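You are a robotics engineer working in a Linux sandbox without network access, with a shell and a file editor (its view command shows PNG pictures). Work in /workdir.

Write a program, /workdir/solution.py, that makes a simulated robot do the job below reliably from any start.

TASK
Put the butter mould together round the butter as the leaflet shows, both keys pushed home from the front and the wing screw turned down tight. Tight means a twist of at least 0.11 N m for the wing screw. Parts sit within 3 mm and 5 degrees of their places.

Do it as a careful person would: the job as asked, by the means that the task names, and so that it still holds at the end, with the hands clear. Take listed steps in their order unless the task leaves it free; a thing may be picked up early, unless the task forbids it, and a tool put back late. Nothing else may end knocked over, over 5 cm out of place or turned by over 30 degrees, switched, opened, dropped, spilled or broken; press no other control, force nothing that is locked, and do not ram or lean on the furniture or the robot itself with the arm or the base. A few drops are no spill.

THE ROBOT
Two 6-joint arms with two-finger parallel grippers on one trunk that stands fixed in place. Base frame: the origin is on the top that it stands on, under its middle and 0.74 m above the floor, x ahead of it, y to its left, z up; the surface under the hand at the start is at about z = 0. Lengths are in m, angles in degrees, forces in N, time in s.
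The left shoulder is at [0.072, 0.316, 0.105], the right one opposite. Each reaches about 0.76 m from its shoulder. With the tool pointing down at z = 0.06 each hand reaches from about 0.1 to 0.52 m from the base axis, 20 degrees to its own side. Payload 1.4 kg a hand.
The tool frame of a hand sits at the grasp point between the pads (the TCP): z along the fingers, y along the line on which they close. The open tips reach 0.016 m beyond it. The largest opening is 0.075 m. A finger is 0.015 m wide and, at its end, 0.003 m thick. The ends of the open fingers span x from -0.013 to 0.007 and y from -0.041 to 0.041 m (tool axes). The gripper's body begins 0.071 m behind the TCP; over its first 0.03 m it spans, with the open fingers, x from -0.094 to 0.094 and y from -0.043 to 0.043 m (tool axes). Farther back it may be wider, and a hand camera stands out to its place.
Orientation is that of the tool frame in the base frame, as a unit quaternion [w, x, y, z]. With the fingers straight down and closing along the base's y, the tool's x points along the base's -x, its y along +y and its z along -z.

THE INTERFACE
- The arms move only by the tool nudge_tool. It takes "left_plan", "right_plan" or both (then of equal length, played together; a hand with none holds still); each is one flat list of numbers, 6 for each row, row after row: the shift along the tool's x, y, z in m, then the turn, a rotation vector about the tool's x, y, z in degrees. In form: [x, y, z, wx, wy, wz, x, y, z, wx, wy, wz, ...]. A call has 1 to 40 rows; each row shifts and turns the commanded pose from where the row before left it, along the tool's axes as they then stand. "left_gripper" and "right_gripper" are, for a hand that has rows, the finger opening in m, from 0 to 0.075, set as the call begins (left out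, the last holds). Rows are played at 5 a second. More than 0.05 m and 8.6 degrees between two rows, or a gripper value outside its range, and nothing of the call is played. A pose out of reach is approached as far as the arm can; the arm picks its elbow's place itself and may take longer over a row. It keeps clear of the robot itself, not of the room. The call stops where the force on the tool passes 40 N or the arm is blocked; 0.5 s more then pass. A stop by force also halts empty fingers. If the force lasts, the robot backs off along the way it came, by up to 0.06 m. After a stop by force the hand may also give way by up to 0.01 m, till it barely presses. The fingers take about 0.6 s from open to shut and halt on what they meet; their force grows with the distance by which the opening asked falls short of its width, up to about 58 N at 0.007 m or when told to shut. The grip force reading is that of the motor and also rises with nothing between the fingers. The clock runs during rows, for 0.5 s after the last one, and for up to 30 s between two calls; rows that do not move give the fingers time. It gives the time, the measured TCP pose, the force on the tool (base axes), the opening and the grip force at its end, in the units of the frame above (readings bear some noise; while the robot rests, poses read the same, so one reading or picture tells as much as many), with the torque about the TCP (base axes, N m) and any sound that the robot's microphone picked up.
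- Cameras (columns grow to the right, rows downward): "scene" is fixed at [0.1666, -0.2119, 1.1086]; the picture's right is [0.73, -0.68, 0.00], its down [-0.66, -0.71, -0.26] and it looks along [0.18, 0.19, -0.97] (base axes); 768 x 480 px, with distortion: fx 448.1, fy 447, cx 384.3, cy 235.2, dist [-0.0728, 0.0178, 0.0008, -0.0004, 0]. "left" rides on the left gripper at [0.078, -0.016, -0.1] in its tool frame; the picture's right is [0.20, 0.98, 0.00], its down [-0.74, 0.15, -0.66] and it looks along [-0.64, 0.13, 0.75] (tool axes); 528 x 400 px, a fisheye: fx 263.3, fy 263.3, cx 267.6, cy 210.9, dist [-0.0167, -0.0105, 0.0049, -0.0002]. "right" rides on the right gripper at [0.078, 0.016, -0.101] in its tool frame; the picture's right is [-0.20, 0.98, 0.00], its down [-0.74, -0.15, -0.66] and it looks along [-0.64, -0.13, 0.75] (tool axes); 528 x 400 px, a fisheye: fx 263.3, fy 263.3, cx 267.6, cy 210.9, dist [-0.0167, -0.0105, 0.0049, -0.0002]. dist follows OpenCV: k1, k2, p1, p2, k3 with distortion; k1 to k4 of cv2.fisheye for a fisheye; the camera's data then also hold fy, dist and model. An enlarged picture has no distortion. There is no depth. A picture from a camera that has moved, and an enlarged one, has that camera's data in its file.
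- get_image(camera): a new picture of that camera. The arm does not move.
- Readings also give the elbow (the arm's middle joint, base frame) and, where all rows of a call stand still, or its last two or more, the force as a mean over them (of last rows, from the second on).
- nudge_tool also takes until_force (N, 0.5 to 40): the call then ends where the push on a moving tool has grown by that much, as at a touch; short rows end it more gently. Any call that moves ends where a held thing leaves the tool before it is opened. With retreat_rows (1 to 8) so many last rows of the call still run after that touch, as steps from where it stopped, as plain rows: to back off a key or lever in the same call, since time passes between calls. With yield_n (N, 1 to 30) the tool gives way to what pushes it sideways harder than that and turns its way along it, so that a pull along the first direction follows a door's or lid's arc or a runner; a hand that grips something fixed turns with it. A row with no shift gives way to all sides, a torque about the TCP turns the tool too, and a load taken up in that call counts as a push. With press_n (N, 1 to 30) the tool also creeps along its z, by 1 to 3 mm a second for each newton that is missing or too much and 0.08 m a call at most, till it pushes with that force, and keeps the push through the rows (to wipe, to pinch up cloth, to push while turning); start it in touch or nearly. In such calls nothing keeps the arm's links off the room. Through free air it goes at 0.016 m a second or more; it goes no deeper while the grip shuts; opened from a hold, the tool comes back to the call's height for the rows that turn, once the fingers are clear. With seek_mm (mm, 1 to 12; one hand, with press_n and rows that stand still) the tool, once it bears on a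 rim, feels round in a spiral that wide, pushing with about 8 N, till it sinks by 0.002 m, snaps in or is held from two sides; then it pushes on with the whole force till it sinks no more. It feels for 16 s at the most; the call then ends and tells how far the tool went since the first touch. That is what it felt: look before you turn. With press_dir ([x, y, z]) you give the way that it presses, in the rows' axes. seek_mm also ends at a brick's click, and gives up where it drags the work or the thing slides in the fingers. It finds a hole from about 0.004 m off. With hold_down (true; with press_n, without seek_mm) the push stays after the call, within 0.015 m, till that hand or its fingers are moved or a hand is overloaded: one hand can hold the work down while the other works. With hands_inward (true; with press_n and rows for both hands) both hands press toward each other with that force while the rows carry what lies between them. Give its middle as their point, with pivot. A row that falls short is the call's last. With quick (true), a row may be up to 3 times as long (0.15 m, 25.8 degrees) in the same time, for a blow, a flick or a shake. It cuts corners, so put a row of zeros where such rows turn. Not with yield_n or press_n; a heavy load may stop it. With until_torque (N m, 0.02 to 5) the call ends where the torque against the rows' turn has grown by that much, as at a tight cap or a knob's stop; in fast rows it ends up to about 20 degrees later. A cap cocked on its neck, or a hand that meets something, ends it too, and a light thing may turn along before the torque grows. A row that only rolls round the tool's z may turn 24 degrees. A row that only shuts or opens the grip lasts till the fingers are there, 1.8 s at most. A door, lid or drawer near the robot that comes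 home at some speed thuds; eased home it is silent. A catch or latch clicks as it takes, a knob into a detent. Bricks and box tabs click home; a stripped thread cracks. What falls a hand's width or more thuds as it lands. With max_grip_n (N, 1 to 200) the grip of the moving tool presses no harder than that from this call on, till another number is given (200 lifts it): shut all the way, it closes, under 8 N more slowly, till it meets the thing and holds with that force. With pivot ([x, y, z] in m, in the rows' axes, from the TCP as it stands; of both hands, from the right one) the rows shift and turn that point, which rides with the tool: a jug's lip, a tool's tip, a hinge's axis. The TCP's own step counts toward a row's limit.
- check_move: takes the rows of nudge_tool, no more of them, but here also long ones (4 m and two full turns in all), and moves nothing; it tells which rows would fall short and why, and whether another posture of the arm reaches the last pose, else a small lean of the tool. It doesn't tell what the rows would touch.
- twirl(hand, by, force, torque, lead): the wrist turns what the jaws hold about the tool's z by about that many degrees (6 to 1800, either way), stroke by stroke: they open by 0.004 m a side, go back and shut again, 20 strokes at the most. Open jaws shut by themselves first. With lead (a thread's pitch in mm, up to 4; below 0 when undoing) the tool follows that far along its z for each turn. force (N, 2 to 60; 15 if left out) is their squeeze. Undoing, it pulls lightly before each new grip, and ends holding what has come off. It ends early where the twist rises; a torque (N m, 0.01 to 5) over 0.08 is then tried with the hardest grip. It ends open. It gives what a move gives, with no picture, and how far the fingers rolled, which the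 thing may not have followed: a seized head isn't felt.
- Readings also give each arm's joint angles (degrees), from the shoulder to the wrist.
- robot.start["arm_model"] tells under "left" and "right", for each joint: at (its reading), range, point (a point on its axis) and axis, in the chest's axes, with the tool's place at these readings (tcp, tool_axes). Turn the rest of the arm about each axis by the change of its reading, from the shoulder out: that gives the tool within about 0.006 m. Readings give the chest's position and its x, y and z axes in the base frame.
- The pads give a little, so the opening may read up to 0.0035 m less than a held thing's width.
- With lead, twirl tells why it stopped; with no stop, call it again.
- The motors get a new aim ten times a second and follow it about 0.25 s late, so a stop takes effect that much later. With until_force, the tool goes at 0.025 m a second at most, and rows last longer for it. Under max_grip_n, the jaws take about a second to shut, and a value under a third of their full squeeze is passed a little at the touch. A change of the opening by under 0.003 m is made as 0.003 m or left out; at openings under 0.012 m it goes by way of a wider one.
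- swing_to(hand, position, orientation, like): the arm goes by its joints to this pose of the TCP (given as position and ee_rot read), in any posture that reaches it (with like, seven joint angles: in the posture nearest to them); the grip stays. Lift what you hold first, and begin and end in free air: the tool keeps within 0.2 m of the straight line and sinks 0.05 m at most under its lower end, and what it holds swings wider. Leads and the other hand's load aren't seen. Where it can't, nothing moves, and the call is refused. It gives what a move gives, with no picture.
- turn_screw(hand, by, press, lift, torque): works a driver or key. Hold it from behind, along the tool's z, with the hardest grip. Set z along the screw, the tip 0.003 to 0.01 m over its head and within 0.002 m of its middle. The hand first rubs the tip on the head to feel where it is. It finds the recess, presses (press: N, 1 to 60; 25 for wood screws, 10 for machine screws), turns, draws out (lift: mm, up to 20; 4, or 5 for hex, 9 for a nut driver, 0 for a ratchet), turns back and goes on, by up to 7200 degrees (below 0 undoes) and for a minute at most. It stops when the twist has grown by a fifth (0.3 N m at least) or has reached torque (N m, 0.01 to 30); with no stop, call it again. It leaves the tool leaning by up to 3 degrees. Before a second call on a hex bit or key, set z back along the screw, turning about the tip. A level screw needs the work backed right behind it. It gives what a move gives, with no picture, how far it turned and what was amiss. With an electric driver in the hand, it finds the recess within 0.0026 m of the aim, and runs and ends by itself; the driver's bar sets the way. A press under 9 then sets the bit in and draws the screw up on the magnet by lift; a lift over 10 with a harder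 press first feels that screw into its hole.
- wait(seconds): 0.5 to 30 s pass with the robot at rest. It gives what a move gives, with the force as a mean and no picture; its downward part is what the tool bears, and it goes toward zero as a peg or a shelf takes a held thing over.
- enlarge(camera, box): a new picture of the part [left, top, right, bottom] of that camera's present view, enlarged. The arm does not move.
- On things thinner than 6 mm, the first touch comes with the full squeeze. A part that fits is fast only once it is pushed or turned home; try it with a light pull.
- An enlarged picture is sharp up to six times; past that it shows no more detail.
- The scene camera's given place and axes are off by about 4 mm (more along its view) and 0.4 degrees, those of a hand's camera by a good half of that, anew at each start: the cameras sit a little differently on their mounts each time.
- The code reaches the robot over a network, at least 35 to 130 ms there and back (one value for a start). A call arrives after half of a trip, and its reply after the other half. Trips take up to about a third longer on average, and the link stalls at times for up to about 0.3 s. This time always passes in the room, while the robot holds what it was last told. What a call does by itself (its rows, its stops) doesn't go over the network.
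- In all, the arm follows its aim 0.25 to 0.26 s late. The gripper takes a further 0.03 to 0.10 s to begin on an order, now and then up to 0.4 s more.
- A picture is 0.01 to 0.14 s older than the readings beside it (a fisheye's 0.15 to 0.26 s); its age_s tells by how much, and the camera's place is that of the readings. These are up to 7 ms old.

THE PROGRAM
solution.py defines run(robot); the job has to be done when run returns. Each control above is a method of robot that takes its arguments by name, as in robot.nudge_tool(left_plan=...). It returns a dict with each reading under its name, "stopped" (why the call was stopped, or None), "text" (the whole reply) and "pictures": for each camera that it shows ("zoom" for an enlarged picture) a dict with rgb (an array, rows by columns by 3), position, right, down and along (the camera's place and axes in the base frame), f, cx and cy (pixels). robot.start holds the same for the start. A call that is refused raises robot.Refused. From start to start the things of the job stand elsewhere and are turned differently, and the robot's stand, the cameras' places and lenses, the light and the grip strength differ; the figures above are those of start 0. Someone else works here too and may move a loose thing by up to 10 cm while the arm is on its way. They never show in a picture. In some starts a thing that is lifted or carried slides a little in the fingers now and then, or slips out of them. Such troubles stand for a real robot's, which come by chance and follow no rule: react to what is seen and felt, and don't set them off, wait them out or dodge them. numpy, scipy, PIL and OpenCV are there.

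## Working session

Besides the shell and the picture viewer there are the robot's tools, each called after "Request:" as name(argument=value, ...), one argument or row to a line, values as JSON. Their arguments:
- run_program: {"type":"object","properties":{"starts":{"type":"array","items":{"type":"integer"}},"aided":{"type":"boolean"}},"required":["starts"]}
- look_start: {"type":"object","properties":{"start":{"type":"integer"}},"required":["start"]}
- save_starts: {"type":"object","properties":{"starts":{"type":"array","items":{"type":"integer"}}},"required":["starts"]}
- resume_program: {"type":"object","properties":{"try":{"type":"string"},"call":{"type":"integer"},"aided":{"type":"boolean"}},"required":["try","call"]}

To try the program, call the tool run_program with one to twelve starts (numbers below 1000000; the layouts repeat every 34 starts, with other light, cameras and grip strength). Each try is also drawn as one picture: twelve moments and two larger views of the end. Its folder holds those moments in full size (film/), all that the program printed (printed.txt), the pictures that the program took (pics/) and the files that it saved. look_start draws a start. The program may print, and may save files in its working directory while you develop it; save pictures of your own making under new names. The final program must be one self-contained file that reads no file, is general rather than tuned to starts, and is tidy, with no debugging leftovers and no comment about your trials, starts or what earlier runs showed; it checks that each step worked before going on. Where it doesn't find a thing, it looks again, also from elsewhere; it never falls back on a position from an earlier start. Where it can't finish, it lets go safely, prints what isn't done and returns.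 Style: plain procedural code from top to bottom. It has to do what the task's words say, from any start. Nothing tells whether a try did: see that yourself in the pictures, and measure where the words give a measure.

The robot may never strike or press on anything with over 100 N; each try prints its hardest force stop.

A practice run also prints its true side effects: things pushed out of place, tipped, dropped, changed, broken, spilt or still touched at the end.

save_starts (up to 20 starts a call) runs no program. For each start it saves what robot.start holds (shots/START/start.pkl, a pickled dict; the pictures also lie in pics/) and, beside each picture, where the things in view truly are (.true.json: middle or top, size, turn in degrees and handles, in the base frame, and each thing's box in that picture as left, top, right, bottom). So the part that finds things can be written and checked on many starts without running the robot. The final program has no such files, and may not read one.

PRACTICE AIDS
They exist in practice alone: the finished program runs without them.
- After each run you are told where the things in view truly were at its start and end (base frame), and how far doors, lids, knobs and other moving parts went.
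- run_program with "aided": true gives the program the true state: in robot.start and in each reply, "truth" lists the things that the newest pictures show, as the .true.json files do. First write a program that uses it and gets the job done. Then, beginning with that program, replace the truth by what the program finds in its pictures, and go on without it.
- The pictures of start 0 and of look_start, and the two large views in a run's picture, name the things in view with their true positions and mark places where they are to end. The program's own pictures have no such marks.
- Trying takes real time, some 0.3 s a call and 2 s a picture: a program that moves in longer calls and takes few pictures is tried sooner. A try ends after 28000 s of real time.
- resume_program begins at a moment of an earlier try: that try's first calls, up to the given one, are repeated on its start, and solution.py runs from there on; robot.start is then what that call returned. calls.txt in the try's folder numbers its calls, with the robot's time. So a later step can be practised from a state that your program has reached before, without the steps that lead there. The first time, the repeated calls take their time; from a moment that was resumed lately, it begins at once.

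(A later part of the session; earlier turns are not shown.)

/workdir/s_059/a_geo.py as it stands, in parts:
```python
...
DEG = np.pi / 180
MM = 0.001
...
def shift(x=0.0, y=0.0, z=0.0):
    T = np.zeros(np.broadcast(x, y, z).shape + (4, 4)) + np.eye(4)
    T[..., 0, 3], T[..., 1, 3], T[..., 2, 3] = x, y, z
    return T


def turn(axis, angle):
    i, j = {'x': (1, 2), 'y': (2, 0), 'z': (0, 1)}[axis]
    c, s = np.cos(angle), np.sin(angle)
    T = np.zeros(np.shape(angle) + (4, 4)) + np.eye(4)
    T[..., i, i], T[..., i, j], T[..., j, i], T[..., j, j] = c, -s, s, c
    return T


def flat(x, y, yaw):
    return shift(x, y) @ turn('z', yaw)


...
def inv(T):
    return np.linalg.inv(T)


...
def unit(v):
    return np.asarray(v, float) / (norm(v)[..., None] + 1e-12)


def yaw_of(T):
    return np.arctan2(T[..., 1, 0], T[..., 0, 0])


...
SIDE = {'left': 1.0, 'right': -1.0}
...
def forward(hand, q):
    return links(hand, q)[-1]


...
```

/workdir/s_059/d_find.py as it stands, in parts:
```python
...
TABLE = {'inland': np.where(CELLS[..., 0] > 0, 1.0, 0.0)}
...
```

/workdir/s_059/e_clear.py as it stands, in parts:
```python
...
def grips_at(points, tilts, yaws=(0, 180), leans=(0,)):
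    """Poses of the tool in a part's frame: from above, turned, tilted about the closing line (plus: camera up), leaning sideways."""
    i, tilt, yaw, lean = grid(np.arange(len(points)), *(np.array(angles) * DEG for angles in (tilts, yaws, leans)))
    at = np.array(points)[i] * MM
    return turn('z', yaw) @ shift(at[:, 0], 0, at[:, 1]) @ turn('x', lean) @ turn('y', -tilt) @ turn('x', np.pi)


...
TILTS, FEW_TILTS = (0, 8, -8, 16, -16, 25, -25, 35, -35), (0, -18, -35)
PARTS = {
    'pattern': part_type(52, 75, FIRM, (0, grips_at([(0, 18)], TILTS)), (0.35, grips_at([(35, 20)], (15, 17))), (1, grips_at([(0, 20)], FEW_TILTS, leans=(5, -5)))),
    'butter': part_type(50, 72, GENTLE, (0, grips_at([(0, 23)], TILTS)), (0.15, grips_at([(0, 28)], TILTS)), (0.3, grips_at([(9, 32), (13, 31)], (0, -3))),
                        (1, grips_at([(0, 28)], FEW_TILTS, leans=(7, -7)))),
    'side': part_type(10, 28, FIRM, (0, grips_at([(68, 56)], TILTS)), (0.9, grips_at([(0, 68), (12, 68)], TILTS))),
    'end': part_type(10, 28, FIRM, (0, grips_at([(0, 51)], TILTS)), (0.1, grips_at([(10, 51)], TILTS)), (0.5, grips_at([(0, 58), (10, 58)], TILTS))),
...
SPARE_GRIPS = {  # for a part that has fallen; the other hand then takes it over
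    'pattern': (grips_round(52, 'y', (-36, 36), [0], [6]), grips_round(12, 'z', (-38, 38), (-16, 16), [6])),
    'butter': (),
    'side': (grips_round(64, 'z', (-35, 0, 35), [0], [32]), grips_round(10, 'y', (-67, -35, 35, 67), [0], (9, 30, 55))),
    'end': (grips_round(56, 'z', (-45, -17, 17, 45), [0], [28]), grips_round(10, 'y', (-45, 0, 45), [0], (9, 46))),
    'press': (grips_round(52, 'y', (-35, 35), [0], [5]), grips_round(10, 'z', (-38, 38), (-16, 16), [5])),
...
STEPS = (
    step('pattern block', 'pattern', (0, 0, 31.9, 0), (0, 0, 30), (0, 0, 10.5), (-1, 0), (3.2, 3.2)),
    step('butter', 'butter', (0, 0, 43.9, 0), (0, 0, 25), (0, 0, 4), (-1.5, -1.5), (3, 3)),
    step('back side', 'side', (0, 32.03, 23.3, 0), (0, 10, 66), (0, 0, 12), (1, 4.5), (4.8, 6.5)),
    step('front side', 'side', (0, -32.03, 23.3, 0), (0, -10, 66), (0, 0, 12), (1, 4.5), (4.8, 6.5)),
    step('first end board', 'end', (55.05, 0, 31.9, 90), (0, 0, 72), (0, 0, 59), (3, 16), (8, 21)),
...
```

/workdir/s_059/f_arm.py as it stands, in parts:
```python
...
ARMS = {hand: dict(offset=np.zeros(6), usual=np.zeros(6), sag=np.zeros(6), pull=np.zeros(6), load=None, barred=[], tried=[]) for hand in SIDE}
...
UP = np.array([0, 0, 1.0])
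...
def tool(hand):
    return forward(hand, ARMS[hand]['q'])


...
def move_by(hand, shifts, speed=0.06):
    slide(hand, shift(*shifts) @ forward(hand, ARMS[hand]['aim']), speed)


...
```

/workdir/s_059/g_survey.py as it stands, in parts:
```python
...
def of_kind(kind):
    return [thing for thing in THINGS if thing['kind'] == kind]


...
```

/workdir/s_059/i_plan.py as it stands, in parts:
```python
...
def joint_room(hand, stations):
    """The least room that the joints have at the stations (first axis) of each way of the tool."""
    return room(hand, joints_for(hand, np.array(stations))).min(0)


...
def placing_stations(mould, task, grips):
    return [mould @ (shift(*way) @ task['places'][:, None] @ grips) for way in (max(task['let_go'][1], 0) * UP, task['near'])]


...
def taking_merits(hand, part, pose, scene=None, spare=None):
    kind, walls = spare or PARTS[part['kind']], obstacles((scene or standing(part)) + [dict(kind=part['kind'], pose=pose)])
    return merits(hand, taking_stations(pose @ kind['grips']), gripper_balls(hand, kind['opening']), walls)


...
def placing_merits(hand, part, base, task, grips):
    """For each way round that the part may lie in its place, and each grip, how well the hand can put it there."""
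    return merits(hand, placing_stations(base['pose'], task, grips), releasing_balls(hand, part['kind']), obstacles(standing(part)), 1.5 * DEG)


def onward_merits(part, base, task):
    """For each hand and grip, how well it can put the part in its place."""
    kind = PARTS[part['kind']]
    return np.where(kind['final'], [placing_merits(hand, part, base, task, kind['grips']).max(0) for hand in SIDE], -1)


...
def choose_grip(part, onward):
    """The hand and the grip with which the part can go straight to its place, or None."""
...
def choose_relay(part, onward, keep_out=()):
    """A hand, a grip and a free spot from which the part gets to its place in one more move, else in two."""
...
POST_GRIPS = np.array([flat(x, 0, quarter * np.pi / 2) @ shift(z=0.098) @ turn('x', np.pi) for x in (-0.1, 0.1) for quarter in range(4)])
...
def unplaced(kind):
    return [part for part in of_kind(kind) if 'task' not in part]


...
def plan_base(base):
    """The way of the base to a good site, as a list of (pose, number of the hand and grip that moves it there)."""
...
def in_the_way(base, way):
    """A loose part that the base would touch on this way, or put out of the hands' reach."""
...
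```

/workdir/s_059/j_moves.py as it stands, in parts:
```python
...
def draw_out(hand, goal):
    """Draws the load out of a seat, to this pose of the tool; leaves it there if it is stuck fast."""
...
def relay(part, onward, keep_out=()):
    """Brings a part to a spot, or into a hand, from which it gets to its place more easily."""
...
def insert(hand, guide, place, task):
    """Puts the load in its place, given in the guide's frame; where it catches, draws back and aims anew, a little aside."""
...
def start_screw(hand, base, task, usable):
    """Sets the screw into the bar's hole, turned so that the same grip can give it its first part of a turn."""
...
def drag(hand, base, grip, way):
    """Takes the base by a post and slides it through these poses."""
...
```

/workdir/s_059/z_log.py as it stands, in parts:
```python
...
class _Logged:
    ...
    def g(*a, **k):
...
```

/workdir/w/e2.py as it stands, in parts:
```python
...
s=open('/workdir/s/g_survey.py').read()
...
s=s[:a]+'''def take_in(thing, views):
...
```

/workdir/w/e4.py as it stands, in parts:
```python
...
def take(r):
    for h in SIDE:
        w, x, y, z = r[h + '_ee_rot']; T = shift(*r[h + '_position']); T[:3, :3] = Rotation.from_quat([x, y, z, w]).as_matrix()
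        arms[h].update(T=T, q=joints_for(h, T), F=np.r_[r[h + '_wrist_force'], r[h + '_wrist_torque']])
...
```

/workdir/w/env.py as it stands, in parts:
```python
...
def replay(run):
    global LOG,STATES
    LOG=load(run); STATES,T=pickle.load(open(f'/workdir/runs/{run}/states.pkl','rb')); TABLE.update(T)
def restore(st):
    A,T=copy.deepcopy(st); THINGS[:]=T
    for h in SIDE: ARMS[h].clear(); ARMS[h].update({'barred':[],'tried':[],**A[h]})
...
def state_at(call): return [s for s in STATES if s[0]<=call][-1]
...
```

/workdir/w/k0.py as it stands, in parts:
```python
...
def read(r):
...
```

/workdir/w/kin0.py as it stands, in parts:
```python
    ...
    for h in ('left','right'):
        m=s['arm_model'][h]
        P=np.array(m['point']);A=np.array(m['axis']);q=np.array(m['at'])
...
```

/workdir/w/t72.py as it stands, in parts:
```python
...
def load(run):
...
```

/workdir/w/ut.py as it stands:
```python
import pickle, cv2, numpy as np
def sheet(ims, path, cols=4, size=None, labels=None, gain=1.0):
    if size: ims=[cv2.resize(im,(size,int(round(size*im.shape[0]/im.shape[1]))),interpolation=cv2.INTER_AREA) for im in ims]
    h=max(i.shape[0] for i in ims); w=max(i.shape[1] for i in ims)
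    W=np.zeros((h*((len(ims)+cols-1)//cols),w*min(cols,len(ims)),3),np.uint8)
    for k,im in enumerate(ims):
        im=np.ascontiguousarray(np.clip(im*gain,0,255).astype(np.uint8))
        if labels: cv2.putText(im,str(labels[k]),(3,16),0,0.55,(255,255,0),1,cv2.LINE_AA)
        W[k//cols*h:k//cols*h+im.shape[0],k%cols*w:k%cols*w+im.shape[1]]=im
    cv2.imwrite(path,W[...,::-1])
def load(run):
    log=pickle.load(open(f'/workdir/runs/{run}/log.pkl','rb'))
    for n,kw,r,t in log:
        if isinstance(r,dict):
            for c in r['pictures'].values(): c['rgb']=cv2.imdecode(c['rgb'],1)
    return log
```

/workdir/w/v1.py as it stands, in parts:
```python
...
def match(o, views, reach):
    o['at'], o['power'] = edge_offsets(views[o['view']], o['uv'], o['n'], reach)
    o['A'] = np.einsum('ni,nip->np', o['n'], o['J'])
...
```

```bash
cd /workdir; cat > w/e91.py <<'E'
import sys; sys.path.insert(0,'w'); from ed import ed
ed('e_clear', '''def part_type(width, opening, force, *ranked):
    """The fingers open to opening and shut with this force.

    Grips come with a cost; those that cost 1 or more lean or lie off the middle, and only serve to bring a part within better reach."""
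''', '''def squared(grips):
    """The grips as they are once the pads have turned the part square to themselves."""
    up = grips[..., 2, :3]
    lean, tilt = np.arcsin(up[..., 1] * (np.abs(up[..., 1]) < 0.5)), turn('y', np.arctan2(-up[..., 0], -up[..., 2]))
    return grips @ tilt @ turn('x', lean) @ np.swapaxes(tilt, -1, -2)


def part_type(width, opening, force, *ranked):
    """The fingers open to opening and shut with this force.

    Grips come with a cost; those that cost 1 or more only serve to bring a part within better reach. Final ones are cheaper and do not lean."""
''', '''    return dict(width=width * MM, opening=opening * MM, force=force, grips=grips, final=costs < 1, awkward=awkward)
''', '''    final = (costs < 1) & (np.abs(grips[:, 2, 1]) < 0.01)
    return dict(width=width * MM, opening=opening * MM, force=force, grips=grips, direct=costs < 1, final=final, awkward=awkward)
''', '''(0.9, grips_at([(0, 68), (12, 68)], TILTS))),
''', '''(0.9, grips_at([(0, 68), (12, 68)], TILTS)),
                      (0.9, grips_at([(68, 56)], TILTS, leans=(5, -5, 9, -9)))),
''', '''(0.5, grips_at([(0, 58), (10, 58)], TILTS))),
''', '''(0.5, grips_at([(0, 58), (10, 58)], TILTS)),
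                     (0.9, grips_at([(0, 51)], TILTS, leans=(5, -5, 9, -9)))),
''')
ed('i_plan', "np.where(kind['final'], [placing_merits(hand, part, base, task, kind['grips']).max(0)", "np.where(kind['direct'], [placing_merits(hand, part, base, task, squared(kind['grips'])).max(0)",
'''POST_GRIPS = np.array([flat(x, 0, quarter * np.pi / 2) @ shift(z=0.098) @ turn('x', np.pi) for x in (-0.1, 0.1) for quarter in range(4)])
''', '''POST_GRIPS = np.array([shift(x) @ grip for tilt in (0, -43) for x in (-0.1, 0.1) for grip in grips_at([(0, 98)], [tilt], range(0, 360, 90))])
''', '''    steps = [np.arange(np.ceil((low - v) / 0.02), (high - v) / 0.02) for v, low, high in zip(at, (0.17, -0.36), (0.58, 0.44))] + [np.arange(36)]
''', '''    steps = [np.arange(min((low - v) // 0.02 + 1, 0), max((high - v) / 0.02, 1)) for v, low, high in zip(at, (0.17, -0.36), (0.58, 0.44))] + [np.arange(36)]
''', '''    usable = np.zeros((16, len(poses)), bool)
    usable[:, open_poses] = [joint_room(hand, [poses[open_poses] @ grip]) > 5 * DEG for hand in SIDE for grip in POST_GRIPS]
''', '''    spare = np.zeros((32, len(poses)), np.float32)
    spare[:, open_poses] = [joint_room(hand, [poses[open_poses] @ grip]) for grip in POST_GRIPS for hand in SIDE]
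    spare[16:, spare[:16].max(0) > 12 * DEG] = 0  # tilted grips serve only where upright ones run out of reach
    usable = spare > 5 * DEG
''', '''np.arange(17 * len(poses), dtype=np.int32).reshape(17, -1)  # a row for each grip, and a last one for the base by itself''',
'''np.arange(33 * len(poses), dtype=np.int32).reshape(33, -1)  # a row for each grip and hand, and a last one for the base by itself''',
"nodes[16, pose], np.full(len(pose), 0.5, np.float32))]", "nodes[-1, pose], np.float32(0.5 + (grip >= 16)))]",
"False, nodes[16, start], True)", "False, nodes[-1, start], True)", "node, way = nodes[16, site], []", "node, way = nodes[-1, site], []", "if node < nodes[16, 0]:", "if node < nodes[-1, 0]:",
"(pose, number of the hand and grip that moves it there)", "(pose, number of the grip and hand that move it there)")
ed('j_moves', "drag(list(SIDE)[first // 8], base, POST_GRIPS[first % 8],", "drag(list(SIDE)[first % 2], base, POST_GRIPS[first // 2],",
"    held = turn('x', np.arcsin(grip[2, 1] * (abs(grip[2, 1]) < 0.5))) @ inv(grip)\n", "    held = inv(squared(grip))\n",
'''    carrier = part.pop('on', None)
    part['homes'] = [(carrier, inv(carrier['pose']) @ part['pose'])] if carrier else []
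''', '''    part['homes'] = home_of(part)
    carrier, own_up = part.pop('on', None), (tool(hand) @ ARMS[hand]['held'])[:3, 2]
''', "    draw_out(hand, shift(z=0.02) @ forward(hand, ARMS[hand]['aim']))\n", "    draw_out(hand, shift(*0.02 * (own_up if carrier and own_up[2] > 0.95 else UP)) @ forward(hand, ARMS[hand]['aim']))\n",
'''def pick(hand, part, grip, spare=None):''', '''def home_of(part):
    """As a list of one or none: the carrier that the part stands on, and its place there."""
    return [(part['on'], inv(part['on']['pose']) @ part['pose'])] if 'on' in part else []


def pick(hand, part, grip, spare=None):''',
"    part.update(pose=shift(*way - 0.012 * unit(way)) @ part['pose'], lost=True)", "    part.update(homes=home_of(part), pose=shift(*way - 0.012 * unit(way)) @ part['pose'], lost=True)")
ed('k_recover', '''    last_seen, carrier = part['pose'], part.get('on')
    homes = ([(carrier, inv(carrier['pose']) @ last_seen)] if carrier else []) + part.get('homes', [])
''', '''    last_seen, homes = part['pose'], home_of(part) + part.get('homes', [])
''')
E
python3 w/e91.py; cat > w/t88.py <<'E'
exec(open('/workdir/w/env.py').read())
def at_mark(run,mark):
    M,T=pickle.load(open(f'/workdir/runs/{run}/marks.pkl','rb')); TABLE.update(T); restore(M[mark][1])
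for tilt in (0,-35,25):
  for lean in (7,-9):
    print(np.abs(squared(grips_at([(10,20)],(tilt,),(0,180),(lean,)))-grips_at([(10,20)],(tilt,),(0,180))).max(), end=' ')
print([float(np.abs(squared(s['grips'])-s['grips']).max()) for k in SPARE_GRIPS for s in SPARE_GRIPS[k]], [round(float(np.abs(squared(p['grips'][p['final']])-p['grips'][p['final']]).max()),6) for p in PARTS.values()])
at_mark('060_start29','front side')
part=unplaced('side')[0]; base=of_kind('base')[0]
c=choose_grip(part,onward_merits(part,base,STEPS[3])); print(c)
import resource
for run in ('060_start33','060_start31','060_start28'):
    at_mark(run,'pattern block'); base=of_kind('base')[0]; t=time.process_time()
    way=plan_base(base); print(run,time.process_time()-t,resource.getrusage(0).ru_maxrss//1024,[(int(p[0,3]*1e3),int(p[1,3]*1e3),int(yaw_of(p)/DEG),int(g)) for p,g in way], (in_the_way(base,way) or {}).get('kind'))
E
python3 w/t88.py 2>&1 | grep -v Warn; grep -h "drag" runs/060_start31/trace.txt runs/060_start28/trace.txt; grep -n "'on' in part\|loose = " s/j_moves.py | cut -c1-160
```

```text
1.365717729712262e-16 1.4792123552067758e-16 1.2816138691802454e-16 1.3726851582441855e-16 1.252012290260397e-16 1.480200588378182e-16 [1.2246467991473532e-16, 2.220446049250313e-16, 2.220446049250313e-16, 1.2246467991473532e-16, 2.220446049250313e-16, 1.2246467991473532e-16, 1.2246467991473532e-16, 2.220446049250313e-16, 1.2246467991473532e-16, 2.220446049250313e-16, 1.2246467991473532e-16, 2.220446049250313e-16, 1.2246467991473532e-16, 1.2246467991473532e-16] [0.0, 0.0, 0.0, 0.0, 0.0, 0.0, 0.0, 0.0]
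None
060_start33 6.586333467999999 226 [(590, 273, -94, 22), (590, 273, -84, 22), (590, 273, -74, 22), (570, 273, -64, 22), (550, 273, -54, 22), (530, 253, -44, 22), (530, 253, -44, 4), (510, 233, -34, 4), (490, 213, -24, 4), (470, 193, -14, 4), (450, 193, -4, 4), (430, 193, -4, 4), (410, 193, -4, 4), (390, 193, -4, 4), (370, 193, -4, 4), (350, 193, 5, 4), (330, 173, 15, 4)] bar
060_start31 10.75706246 236 [(468, 173, 68, 4), (448, 153, 58, 4), (448, 153, 48, 4), (448, 153, 38, 4), (428, 153, 28, 4), (408, 173, 18, 4), (388, 173, 18, 4), (368, 173, 18, 4), (348, 173, 18, 4), (328, 173, 18, 4), (308, 173, 18, 4)] bar
060_start28 8.425014136000001 236 [(541, 217, 14, 4), (521, 217, 14, 4), (501, 217, 14, 4), (481, 217, 14, 4), (461, 217, 14, 4), (441, 217, 14, 4), (421, 217, 24, 4), (401, 217, 24, 4), (381, 217, 24, 4), (361, 217, 24, 4), (341, 217, 24, 4), (321, 217, 24, 4)] bar
  62 drag left (468.0,173.3,0.0,69.0) -> (308.0,173.3,0.0,19.0)
  73 TROUBLE drag the base is not where it was
  81 drag left (413.4,141.9,0.0,67.3) -> (293.4,181.9,0.0,7.3)
  62 drag left (542.0,218.0,0.0,14.8) -> (302.0,198.0,0.0,14.8)
81:    return [(part['on'], inv(part['on']['pose']) @ part['pose'])] if 'on' in part else []
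85:    loose = 1.5 * ('on' in part or part['kind'] == 'butter' or part['pose'][2, 2] < 0.99)
184:    approach(hand, part, inv(part['pose']) @ T, 0, 0.045, 1.5 * ('on' in part), way_out(T))
```

```bash
cd /workdir; cat > w/t89.py <<'E'
exec(open('/workdir/w/env.py').read())
def at_mark(run,mark):
    M,T=pickle.load(open(f'/workdir/runs/{run}/marks.pkl','rb')); TABLE.update(T); restore(M[mark][1])
at_mark('060_start29','front side')
part=unplaced('side')[0]; base=of_kind('base')[0]; k=PARTS['side']
on=onward_merits(part,base,STEPS[3]); take=np.array([taking_merits(h,part,part['pose']) for h in SIDE])
def d(g): return f"x{g[0,3]*1e3:.0f} tilt{np.arcsin(-g[2,0])/DEG:.0f} lean{np.arcsin(g[2,1])/DEG:.0f}"
for h in range(2):
    print('take',h,[d(g)+f' {m:.1f}' for g,m in zip(k['grips'],take[h]) if m>0])
    print('onward',h,[d(g)+f' {m:.1f}' for g,m in zip(k['grips'],on[h]) if m>0 and abs(g[2,1])<0.01])
r=choose_relay(part,on); print(r[0],d(r[1]),r[2])
E
python3 w/t89.py 2>&1 | grep -v Warn; grep "pick.*side\|set_down" runs/060_start29/trace.txt;  grep -c "pick.* side" runs/0[56]*/trace.txt | awk -F: '{print $2}' | sort | uniq -c
```

```text
take 0 ['x68 tilt8 lean-9 2.3', 'x-68 tilt-16 lean9 2.5', 'x68 tilt16 lean-9 2.4', 'x-68 tilt-25 lean5 2.3', 'x-68 tilt-25 lean9 2.7', 'x68 tilt25 lean-9 2.4', 'x68 tilt35 lean-9 2.3']
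onward 0 ['x68 tilt-0 lean0 2.5', 'x-68 tilt-0 lean0 2.5', 'x68 tilt-8 lean0 2.5', 'x-68 tilt-8 lean0 2.5', 'x0 tilt8 lean0 2.4', 'x0 tilt8 lean0 2.4', 'x0 tilt16 lean0 2.3', 'x0 tilt16 lean0 2.3', 'x0 tilt35 lean0 2.4', 'x0 tilt35 lean0 2.4', 'x12 tilt-0 lean0 2.4', 'x-12 tilt-0 lean0 2.4', 'x12 tilt8 lean0 2.4', 'x-12 tilt8 lean0 2.4', 'x12 tilt16 lean0 2.3', 'x-12 tilt16 lean0 2.3', 'x12 tilt25 lean0 2.3', 'x-12 tilt25 lean0 2.3', 'x12 tilt35 lean0 2.4', 'x-12 tilt35 lean0 2.4']
take 1 []
onward 1 []
left x-68 tilt-25 lean9 [[-0.5   0.87  0.    0.53]
 [-0.87 -0.5   0.    0.23]
 [ 0.    0.    1.    0.  ]
 [ 0.    0.    0.    1.  ]]
 101 set_down (335.0,-325.0,0.0,180.0)
 277 pick left side (463.4,561.4,5.0,-69.7) grip [ 0.  0. 68.] tilt -35 lean 0  up [0. 0. 1.]
      9 0
      1 1
     26 2
      1 3
```

```bash
cd /workdir; python3 - <<'E'
import sys; sys.path.insert(0,'w'); from ed import ed
ed('e_clear', "(0.9, grips_at([(68, 56)], TILTS, leans=(5, -5, 9, -9)))),", "(0.99, grips_at([(68, 56), (0, 68)], TILTS, leans=(5, -5, 9, -9)))),",
 "(0.9, grips_at([(0, 51)], TILTS, leans=(5, -5, 9, -9)))),", "(0.99, grips_at([(0, 51), (10, 58)], TILTS, leans=(5, -5, 9, -9)))),")
E
python3 w/t89.py 2>&1 | grep -v Warn | grep "take 0"; python3 w/t88.py 2>&1 | grep -v Warn | sed -n '2,5p' | cut -c1-100; sed -n '/STEP pattern/,/STEP butter/p' runs/060_start31/trace.txt | cut -c1-150 | head -32; for s in 25 26 27 28 30 31 32; do echo == $s; grep "TROUBLE\|push \|hand_over\|straighten\|rechecked" runs/060_start$s/trace.txt | cut -c1-150; done; grep -h opened runs/060_start25/trace.txt | tr -s ' \n' ' '
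```

```text
take 0 ['x68 tilt8 lean-9 2.3', 'x-68 tilt-16 lean9 2.5', 'x68 tilt16 lean-9 2.4', 'x-68 tilt-25 lean5 2.3', 'x-68 tilt-25 lean9 2.7', 'x68 tilt25 lean-9 2.4', 'x68 tilt35 lean-9 2.3', 'x0 tilt-8 lean9 2.3', 'x0 tilt-16 lean9 2.4', 'x0 tilt-25 lean9 2.5', 'x0 tilt-35 lean9 2.5', 'x0 tilt35 lean-9 2.4']
('left', array([[ 0.82,  0.  , -0.57,  0.  ],
       [ 0.09, -0.99,  0.13,  0.  ],
       [-0.57, -0.16, -0.81,  0.07],
       [ 0.  ,  0.  ,  0.  ,  1.  ]]))
  38 STEP pattern block
  38 pick left bar (213.0,223.8,0.0,97.4) grip [ 0.  0. 18.] tilt 0 lean 0  up [0. 0. 1.]
  44   look l bar m0.95/431 w0.93 shift [ 0.9  1.1 -1.9]
  47   look l bar m0.94/435 w0.92 shift [ 0.6 -1.4  0.4]
  49   gap 53.5 53.0
  53   look l | load m0.89/413 slip [ 0.4 -0.   0.8] [0.  0.2 0. ]
  53 set_down (210.0,425.0,0.0,90.0)
  57   look l | load m0.90/409 slip [ 0.3 -0.   0.8] [ 0.   0.2 -0. ]
  62   opened 75
  62 drag left (468.0,173.3,0.0,69.0) -> (308.0,173.3,0.0,19.0)
  66   look l base m0.81/1062 w0.79 shift [ 0.9 -0.3 -1.4]
  69   look l base m0.16/1034 w0.12 shift [-3.1  2.8  8.6]
  71   look l base m0.37/1021 w0.15 shift [  8.5  33.8 -13.3]
  73   look l base m0.78/1065 w0.79 shift [41.   0.8 -0.1]
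  73 TROUBLE drag the base is not where it was
  73 STEP recover
  75 found_at_home False
  75 search base
  81   found ('(413.4,141.9,0.0,67.3)', np.float64(0.88)) 2
  81 STEP pattern block+
  81 drag left (413.4,141.9,0.0,67.3) -> (293.4,181.9,0.0,7.3)
  85   look l base m0.79/1074 w0.78 shift [-1.2 -1.  -1.4]
  88   look l base m0.83/1058 w0.83 shift [ 0.4 -0.8  0.1]
  91   look l base m0.82/1031 w0.82 shift [ 0.5 -1.4  0.5]
  93   gap 31.9 52.5
 101   look l base m0.77/1045 w0.79 shift [ 3.2  0.1 -0.6]
 101   base at (302.1,184.5,0.0,8.1)
 101 pick left pattern (238.0,-53.0,0.0,59.5) grip [35.  0. 20.] tilt 15 lean 0  up [0. 0. 1.]
 105   look l pattern m0.94/1723 w0.90 shift [ 0.4 -1.  -4.9]
 108   look l pattern m0.94/1732 w0.91 shift [ 0.2 -0.6 -0.2]
 110   gap 51.2 53.1
 114   look l | load m0.93/1685 slip [ 0.2 -0.   1.5] [-0.1 -0.2 -0.3]
== 25
 718 TROUBLE tighten the wing screw binds before it is down
1029 rechecked (-99.2,-1.2,131.9,-0.2)
1049 rechecked (100.0,-0.5,131.9,-0.0)
== 26
1001 rechecked (100.5,-2.2,131.9,0.9)
1007 rechecked (-99.1,-0.3,131.9,1.0)
== 27
1021 rechecked (99.7,-1.6,131.9,0.8)
1025 rechecked (-100.9,-2.0,131.9,-1.0)
== 28
1044 rechecked (100.3,-1.5,131.9,-0.1)
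1050 rechecked (-99.5,-0.9,131.9,-0.8)
== 30
 643 TROUBLE pick the key is not where it was
1076 rechecked (100.0,-2.1,131.9,1.4)
1080 rechecked (-100.6,-1.5,131.9,-0.1)
== 31
  73 TROUBLE drag the base is not where it was
1098 rechecked (100.6,-1.5,131.9,0.9)
1104 rechecked (-99.8,-2.3,131.9,-2.3)
== 32
 288 TROUBLE insert the left arm cannot go straight there
1281 rechecked (100.0,-0.5,131.9,-0.0)
1285 rechecked (-100.2,-2.1,131.9,1.8)
 60 opened 75 118 opened 75 173 opened 72 225 opened 28 277 opened 28 333 opened 23 384 opened 28 442 opened 46 491 opened 75 562 opened 36 591 opened 36 644 opened 36 686 opened 72 
```

```bash
cd /workdir; for s in 25 26 27 28 30 31 32; do echo == $s $(grep "look . key.* at \|push_home" runs/060_start$s/trace.txt | sed 's/.*push_home.*/PUSH/; s/.* at //' | tr '\n' ' '); done; sed -n '/STEP tighten/,/STEP recover/p' runs/060_start25/trace.txt | cut -c1-170; cat > w/t90.py <<'E'
exec(open('/workdir/w/env.py').read())
L=load('060_start25')
for n in range(697,716):
    name,args,r=L[n][:3]
    if name=='nudge_tool': print(n,r['left_position'],r['left_wrist_force'],r['left_wrist_torque'],r['left_joint angles'][-1],r['left_finger_gap'])
for s in (25,26,27,28,30,31,32):
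    L=load(f'060_start{s}')
    print(s,[(n,k,v) for n,c in enumerate(L) if isinstance(c[2],dict) for k,v in c[2].items() if 'sound' in k or 'hear' in k or 'micro' in k])
E
python3 w/t90.py; sed -n '/STEP front side/,/STEP first end/p' runs/060_start32/trace.txt | cut -c1-170 | head -30
```

```text
== 25 (100.6,-0.8,131.9,0.2) (-100.0,-1.5,131.9,0.6) (-99.2,-1.2,131.9,-0.2) (100.8,-2.5,131.9,-0.2) PUSH (100.5,-2.4,131.9,0.1) (100.6,-2.6,131.9,0.0) (100.7,-0.9,131.9,0.0)
== 26 PUSH (99.4,-8.5,132.1,-4.2) (99.5,-8.5,132.0,-4.2) (99.5,-8.7,131.9,-4.2) (100.1,-1.1,131.9,-2.0) (-99.6,-0.6,131.9,0.0) (100.5,-2.2,131.9,0.9) (-99.1,-0.3,131.9,1.0)
== 27 (99.9,-2.1,131.9,3.4) (-100.5,0.0,131.9,1.0) (99.7,-1.6,131.9,0.8) (-100.9,-2.0,131.9,-1.0)
== 28 (99.8,-1.0,131.9,-0.6) (-99.5,0.3,131.9,0.1) (100.3,-1.5,131.9,-0.1) (-99.5,-0.9,131.9,-0.8)
== 30 (100.3,-1.3,131.9,0.1) (-100.3,-1.1,131.9,0.7) (100.0,-2.1,131.9,1.4) (-100.6,-1.5,131.9,-0.1)
== 31 (99.7,-1.1,131.9,-0.7) (-100.4,-0.1,131.9,0.3) (100.6,-1.5,131.9,0.9) (-99.8,-2.3,131.9,-2.3)
== 32 (100.2,-1.0,131.9,-1.0) (-100.5,-1.1,131.9,-0.6) (99.9,-2.9,131.9,2.0) PUSH (100.3,-3.4,131.9,1.8) (100.4,-3.3,131.9,1.7) (100.4,-3.3,131.9,1.8) (100.4,-3.3,131.9,1.7) (100.3,-0.9,131.9,-0.4) (-100.2,-2.1,131.9,1.8)
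 688 STEP tighten
 692   look l screw m0.79/331 w0.76 shift [3.6 1.  0.3] at (-0.9,0.6,121.9,55.1)
 695   look l screw m0.82/366 w0.72 shift [ 1.   0.6 -0.4] at (-0.9,0.7,121.8,55.1)
 697   gap 47.5 54.4
 710   stroke True [0.09, 0.16] 12
 712 inspect screw
 718   look r screw m0.77/285 w0.77 shift [ 0.6  3.5 -2.8] at (-0.4,-0.1,122.1,27.6)
 718 TROUBLE tighten the wing screw binds before it is down
 718 STEP recover
 718 STEP tighten+
 724   look l screw m0.81/340 w0.80 shift [ 2.   2.6 -1.2] at (-0.2,0.1,121.6,27.8)
 727   look l screw m0.82/374 w0.80 shift [0.7 0.5 0.1] at (-0.1,0.1,121.4,27.8)
 729   gap 47.5 55.2
 750   stroke False [0.11, 0.09, 0.08, 0.07] 12
 754   look l screw m0.80/402 w0.73 shift [-0.8  1.   0.9] at (0.5,0.0,120.4,-128.2)
 756   gap 47.9 54.5
 774   stroke False [0.12, 0.09, 0.03, 0.13] 12
 778   look l screw m0.78/403 w0.76 shift [0.6 0.8 0.8] at (0.2,0.3,119.5,52.1)
 780   gap 48.2 54.8
 798   stroke False [0.11, 0.13, 0.12, 0.11] 12
 802   look l screw m0.80/406 w0.74 shift [-0.2  0.1  0.5] at (0.4,-0.2,118.4,-126.7)
 804   gap 47.9 54.8
 823   stroke False [0.1, 0.12, 0.1, 0.09] 12
 827   look l screw m0.78/406 w0.72 shift [0.1 0.8 0.1] at (0.5,0.1,117.2,52.4)
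 829   gap 48.2 54.6
 847   stroke False [0.06, 0.14, 0.1, 0.08] 12
 851   look l screw m0.79/402 w0.72 shift [ 0.2 -0.2  1.1] at (0.5,-0.4,116.2,-127.6)
 853   gap 48.5 55.1
 871   stroke False [0.08, 0.08, 0.09, 0.11] 12
 875   look l screw m0.78/400 w0.73 shift [0.5 0.7 0.5] at (0.3,0.2,115.5,52.1)
 877   gap 48.5 55.0
 895   stroke False [0.11, 0.07, 0.08, 0.09] 12
 899   look l screw m0.79/402 w0.71 shift [-0.5  0.2  0.2] at (0.4,-0.2,114.3,-128.2)
 901   gap 48.8 54.7
 919   stroke False [0.1, 0.1, 0.1, 0.13] 12
 923   look l screw m0.78/396 w0.73 shift [0.4 0.1 0.9] at (0.3,-0.1,113.3,52.2)
 925   gap 48.8 54.7
 943   stroke False [0.11, 0.12, 0.1, 0.08] 12
 947   look l screw m0.79/391 w0.74 shift [ 0.1 -0.1  0.6] at (0.4,-0.3,112.3,-127.6)
 949   gap 48.8 55.1
 967   stroke False [0.03, 0.11, 0.1, 0.11] 12
 971   look l screw m0.78/394 w0.73 shift [-0.5  0.1  0.7] at (0.3,-0.2,111.2,52.3)
 973   gap 49.2 54.5
 996   stroke False [0.06, 0.1, 0.12, 0.11] 12
1000   look l screw m0.80/396 w0.68 shift [-0.2 -0.3  0.8] at (0.3,-0.3,109.9,-128.9)
1002   gap 48.8 55.1
1017   stroke True [0.13, 0.15, 0.13, 0.25] 14
1019 inspect screw
1025   look r screw m0.78/304 w0.77 shift [ 2.2  5.7 -2.3] at (-0.1,0.4,110.4,150.1)
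1029   look r key m0.80/197 w0.75 shift [ 2.4  3.4 -1. ] at (-99.2,-1.2,131.9,-0.2)
1029 rechecked (-99.2,-1.2,131.9,-0.2)
1033   look r key m0.80/185 w0.74 shift [-2.6  8.2 -3.6] at (100.8,-2.5,131.9,-0.2)
1033 push_home (100.8,-2.5,131.9,-0.2)
1039   look l key m0.74/163 w0.71 shift [ 7.4  0.6 -3.2] at (100.5,-2.4,131.9,0.1)
1042   look l key m0.73/220 w0.72 shift [-0.3 -0.1  0. ] at (100.6,-2.6,131.9,0.0)
1049   look l key m0.75/215 w0.73 shift [-0.5  1.4  0.4] at (100.7,-0.9,131.9,0.0)
1049   seat [0.72 0.41 0.  ]
1049 rechecked (100.0,-0.5,131.9,-0.0)
1049 STEP recover+
697 [0.2243, 0.1392, 0.1489] [0.6, 0.1, 2.1] [-0.05, -0.02, 0.02] 81.4 0.0475
698 [0.2247, 0.1392, 0.1491] [-2.4, 2.2, -3.4] [-0.02, 0.07, 0.16] 72.4 0.0475
699 [0.2247, 0.1392, 0.1492] [-2.8, 2.9, -3.7] [-0.06, 0.04, 0.19] 71.1 0.0475
700 [0.2249, 0.1392, 0.1494] [-3.6, 2.9, -2.5] [0.0, 0.07, 0.19] 69.2 0.0475
701 [0.225, 0.1393, 0.1494] [-3.0, 2.6, -3.9] [0.05, 0.06, 0.2] 67.3 0.0475
702 [0.2251, 0.1394, 0.1494] [-2.0, 2.8, -3.3] [-0.13, 0.06, 0.28] 66.0 0.0475
703 [0.2251, 0.1392, 0.1495] [-2.6, 3.3, -3.1] [-0.23, 0.08, 0.36] 64.7 0.0475
704 [0.2252, 0.1392, 0.1496] [-1.1, 1.3, -1.9] [-0.02, 0.05, 0.35] 62.5 0.0475
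705 [0.2252, 0.1392, 0.1497] [-3.1, 3.6, -3.3] [-0.13, 0.1, 0.38] 61.0 0.0475
706 [0.2251, 0.1393, 0.1497] [-2.0, 0.8, -3.0] [0.11, 0.05, 0.34] 59.7 0.0475
707 [0.2252, 0.1395, 0.1496] [-3.5, 1.7, -3.3] [0.08, 0.06, 0.4] 58.1 0.0475
708 [0.2252, 0.1395, 0.1496] [-2.7, 3.6, -3.0] [-0.07, 0.08, 0.37] 57.3 0.0475
709 [0.2252, 0.1393, 0.1497] [-4.9, 4.8, -4.9] [-0.31, -0.11, 0.55] 55.8 0.0475
711 [0.2251, 0.1397, 0.1498] [0.2, 0.7, -1.2] [0.0, -0.01, -0.03] 55.7 0.0716
712 [0.2254, 0.139, 0.2008] [-1.1, -1.3, -3.0] [0.02, -0.05, 0.05] 54.9 0.0716
714 [0.2239, 0.377, 0.2439] [1.0, -1.9, 0.0] [0.01, 0.02, 0.05] -0.2 0.0716
25 []
26 []
27 []
28 []
30 []
31 []
32 []
 233 STEP front side
 233 pick left side (481.7,179.0,5.0,-61.0) grip [-68.   0.  56.] tilt 0 lean 0  up [0. 0. 1.]
 239   look l side m0.66/255 w0.78 shift [-3.6  0.6 -0.6]
 242   look l side m0.66/351 w0.79 shift [-0.5 -0.   1.3]
 245   look l side m0.69/347 w0.81 shift [-0.4 -0.7  0.1]
 248   look l side m0.64/315 w0.80 shift [-0.7 -0.6  0.1]
 250   gap 9.4 58.8
 254   look l | load m0.63/165 slip [-4.2 -0.7  3.6] [-0.2  2.2  0. ]
 254 insert front side
 258   look l base m0.73/1042 w0.67 shift [ 7.5 -0.1 -3.8] | load m0.65/166 off [-22.3 -35.6 125. ] [-12.7  15.8 -42.9]
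 262   look l base m0.79/1125 w0.73 shift [ 5.5  2.9 -5.3] | load m0.72/116 off [-26.1 -36.1  49.2] [ -7.2   9.5 -43.2]
 265   look l base m0.60/1041 w0.56 shift [-0.5  0.2  0.7] | load m0.68/163 off [ -9.6 -25.9  51.9] [ -5.4   6.3 -43.6]
 268   look l base m0.59/892 w0.56 shift [ 0.6  0.7 -0.3] | load m0.72/157 off [-12.6 -28.8  57.7] [ -6.5   5.8 -43.5]
 271   look l base m0.60/961 w0.53 shift [-0.6  0.3  0.6] | load m0.72/157 off [-11.9 -27.1  59.9] [ -6.3   6.1 -43.5]
 273   look l base m0.62/1045 w0.54 shift [ 0.2 -0.3  0.1] | load m0.72/158 off [-11.6 -27.   59.8] [ -6.2   6.1 -43.5]
 275   look l base m0.61/1053 w0.54 shift [-0.1  0.   0. ] | load m0.73/155 off [-11.7 -27.1  59.8] [ -6.2   6.1 -43.5]
 278   look l base m0.58/871 w0.55 shift [ 0.5  0.6 -0.4] | load m0.74/157 off [-17.3 -28.6  57.8] [ -6.7   6.4 -43.6]
 281   look l base m0.60/905 w0.56 shift [0.3 0.3 0.2] | load m0.73/158 off [-10.6 -26.9  54.9] [ -5.7   5.7 -43.4]
 284   look l base m0.58/871 w0.53 shift [-0.   0.4  0.5] | load m0.72/157 off [-15.1 -28.8  64.8] [ -6.8   7.1 -43.3]
 286   look l base m0.58/868 w0.52 shift [-0.  0.  0.] | load m0.72/156 off [-15.1 -28.8  64.9] [ -6.8   7.1 -43.3]
 288   look l base m0.58/866 w0.53 shift [-0.  0. -0.] | load m0.71/157 off [-15.2 -28.8  64.9] [ -6.8   7.1 -43.4]
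 288 TROUBLE insert the left arm cannot go straight there
 288 STEP recover
 289 STEP front side+
 289 set_down (210.0,175.0,0.0,-90.0) 0
 293   look l | load m0.76/156 slip [-1.3 -0.2  7.7] [ 0.4 -1.  -0. ]
 298   opened 28
 298 pick left side (210.0,175.0,0.0,-90.0) grip [-68.   0.  56.] tilt 0 lean 0  up [0. 0. 1.]
 302   look l side m0.80/422 w0.78 shift [-5.2  2.4  0.7]
 305   look l side m0.75/358 w0.73 shift [-1.3 -1.2 -0.1]
```

```bash
cd /workdir; cat > w/e92.py <<'E'
import sys; sys.path.insert(0,'w'); from ed import ed
ed('j_moves', "part['kind'] == 'key' and abs(miss[:, 1].mean()) > 0.002", "part['kind'] == 'key' and miss[:, 1].mean() < -0.0014",
"move_by(hand, 0.003 * key['pose'][:3, 1], 0.012)", "move_by(hand, 0.004 * key['pose'][:3, 1], 0.012)",
'''def fetch(part, base, task):''', '''def placing_room(hand, base, task):
    """For each way round that the load may lie in its place, how much room the joints have on the way there."""
    return joint_room(hand, placing_stations(base['pose'], task, inv(ARMS[hand]['held'])[None]))[:, 0]


def fetch(part, base, task):''',
'''        if choice:
            pick(choice[0], part, choice[1])
            return choice[0]
        relay(part, onward)
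''', '''        if choice:
            pick(choice[0], part, choice[1])
            if placing_room(choice[0], base, task).max() > -DEG:
                return choice[0]
        else:
            relay(part, onward)
''', '''    merit = placing_merits(hand, part, base, task, inv(ARMS[hand]['held'])[None])[:, 0]
    if part['kind'] == 'screw':
        start_screw(hand, base, task, merit > min(0, merit.max() - 1e-6))
''', '''    merit = placing_merits(hand, part, base, task, inv(ARMS[hand]['held'])[None])[:, 0] + np.minimum(placing_room(hand, base, task), 2 * DEG)
    if part['kind'] == 'screw':
        start_screw(hand, base, task, merit > min(0, merit.max() - 1e-6))
''')
E
python3 w/e92.py; cat > w/t91.py <<'E'
exec(open('/workdir/w/env.py').read())
import re,os,collections
replay('060_start32'); st=state_at(254); restore(st[-1]); base=of_kind('base')[0]; part=ARMS['left']['load']; g=inv(ARMS['left']['held'])[None]
print(placing_merits('left',part,base,STEPS[3],g)[:,0], placing_room('left',base,STEPS[3])/DEG)
keys=collections.Counter()
for d in sorted(os.listdir('runs')):
    if d[:3] in ('053','056','060'):
        for c in load(d):
            if isinstance(c[2],dict):
                for k,v in c[2].items():
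                    if not re.match('left_|right_|t$|text|pictures|chest|stopped',k): keys[(k,str(v)[:50] if k!='arm_model' else '')]+=1
print(keys.most_common(20))
E
python3 w/t91.py 2>&1 | grep -v Warn
```

```text
[-1. -1.] [-57.3    9.85]
[(('taken', ''), 5637), (('head pan, tilt', '[22.8, 47.8]'), 667), (("left joints allow a turn about the tool's z of", '[210.0, -30.0]'), 599), (("left joints allow a turn about the tool's z of", '[190.0, -50.0]'), 460), (("left joints allow a turn about the tool's z of", '[30.0, -210.0]'), 460), (("left joints allow a turn about the tool's z of", '[150.0, -90.0]'), 449), (("left joints allow a turn about the tool's z of", '[170.0, -70.0]'), 445), (("left joints allow a turn about the tool's z of", '[160.0, -80.0]'), 438), (("left joints allow a turn about the tool's z of", '[60.0, -180.0]'), 425), (("left joints allow a turn about the tool's z of", '[180.0, -60.0]'), 423), (("left joints allow a turn about the tool's z of", '[140.0, -100.0]'), 404), (("left joints allow a turn about the tool's z of", '[70.0, -170.0]'), 397), (("left joints allow a turn about the tool's z of", '[130.0, -110.0]'), 388), (("left joints allow a turn about the tool's z of", '[80.0, -160.0]'), 387), (("left joints allow a turn about the tool's z of", '[200.0, -40.0]'), 359), (("left joints allow a turn about the tool's z of", '[50.0, -190.0]'), 356), (("left joints allow a turn about the tool's z of", '[110.0, -130.0]'), 331), (("left joints allow a turn about the tool's z of", '[120.0, -120.0]'), 322), (("left joints allow a turn about the tool's z of", '[100.0, -140.0]'), 314), (("left joints allow a turn about the tool's z of", '[90.0, -150.0]'), 286)]
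```

```bash
cd /workdir; cat > w/t91.py <<'E'
exec(open('/workdir/w/env.py').read())
import re,os,collections
keys=collections.Counter()
for d in sorted(os.listdir('runs')):
    if d[:3] in ('053','056','060'):
        for c in load(d):
            if isinstance(c[2],dict):
                for k,v in c[2].items():
                    if not re.match('left|right|t$|text|pictures|chest|stopped|head|taken|arm_model',k): keys[(re.sub(r'[-\d.]+','#',k)[:90],re.sub(r'[-\d.]+','#',str(v))[:50])]+=1
print(keys.most_common(20))
E
python3 w/t91.py 2>&1 | grep -v Warn; ./mk; rm -rf s_061; cp -r s s_061
```

```text
[(('# times; it has an f, cx and cy of its own', ''), 5257), (('the right forearm leant on something, up to # N', ''), 1)]
```

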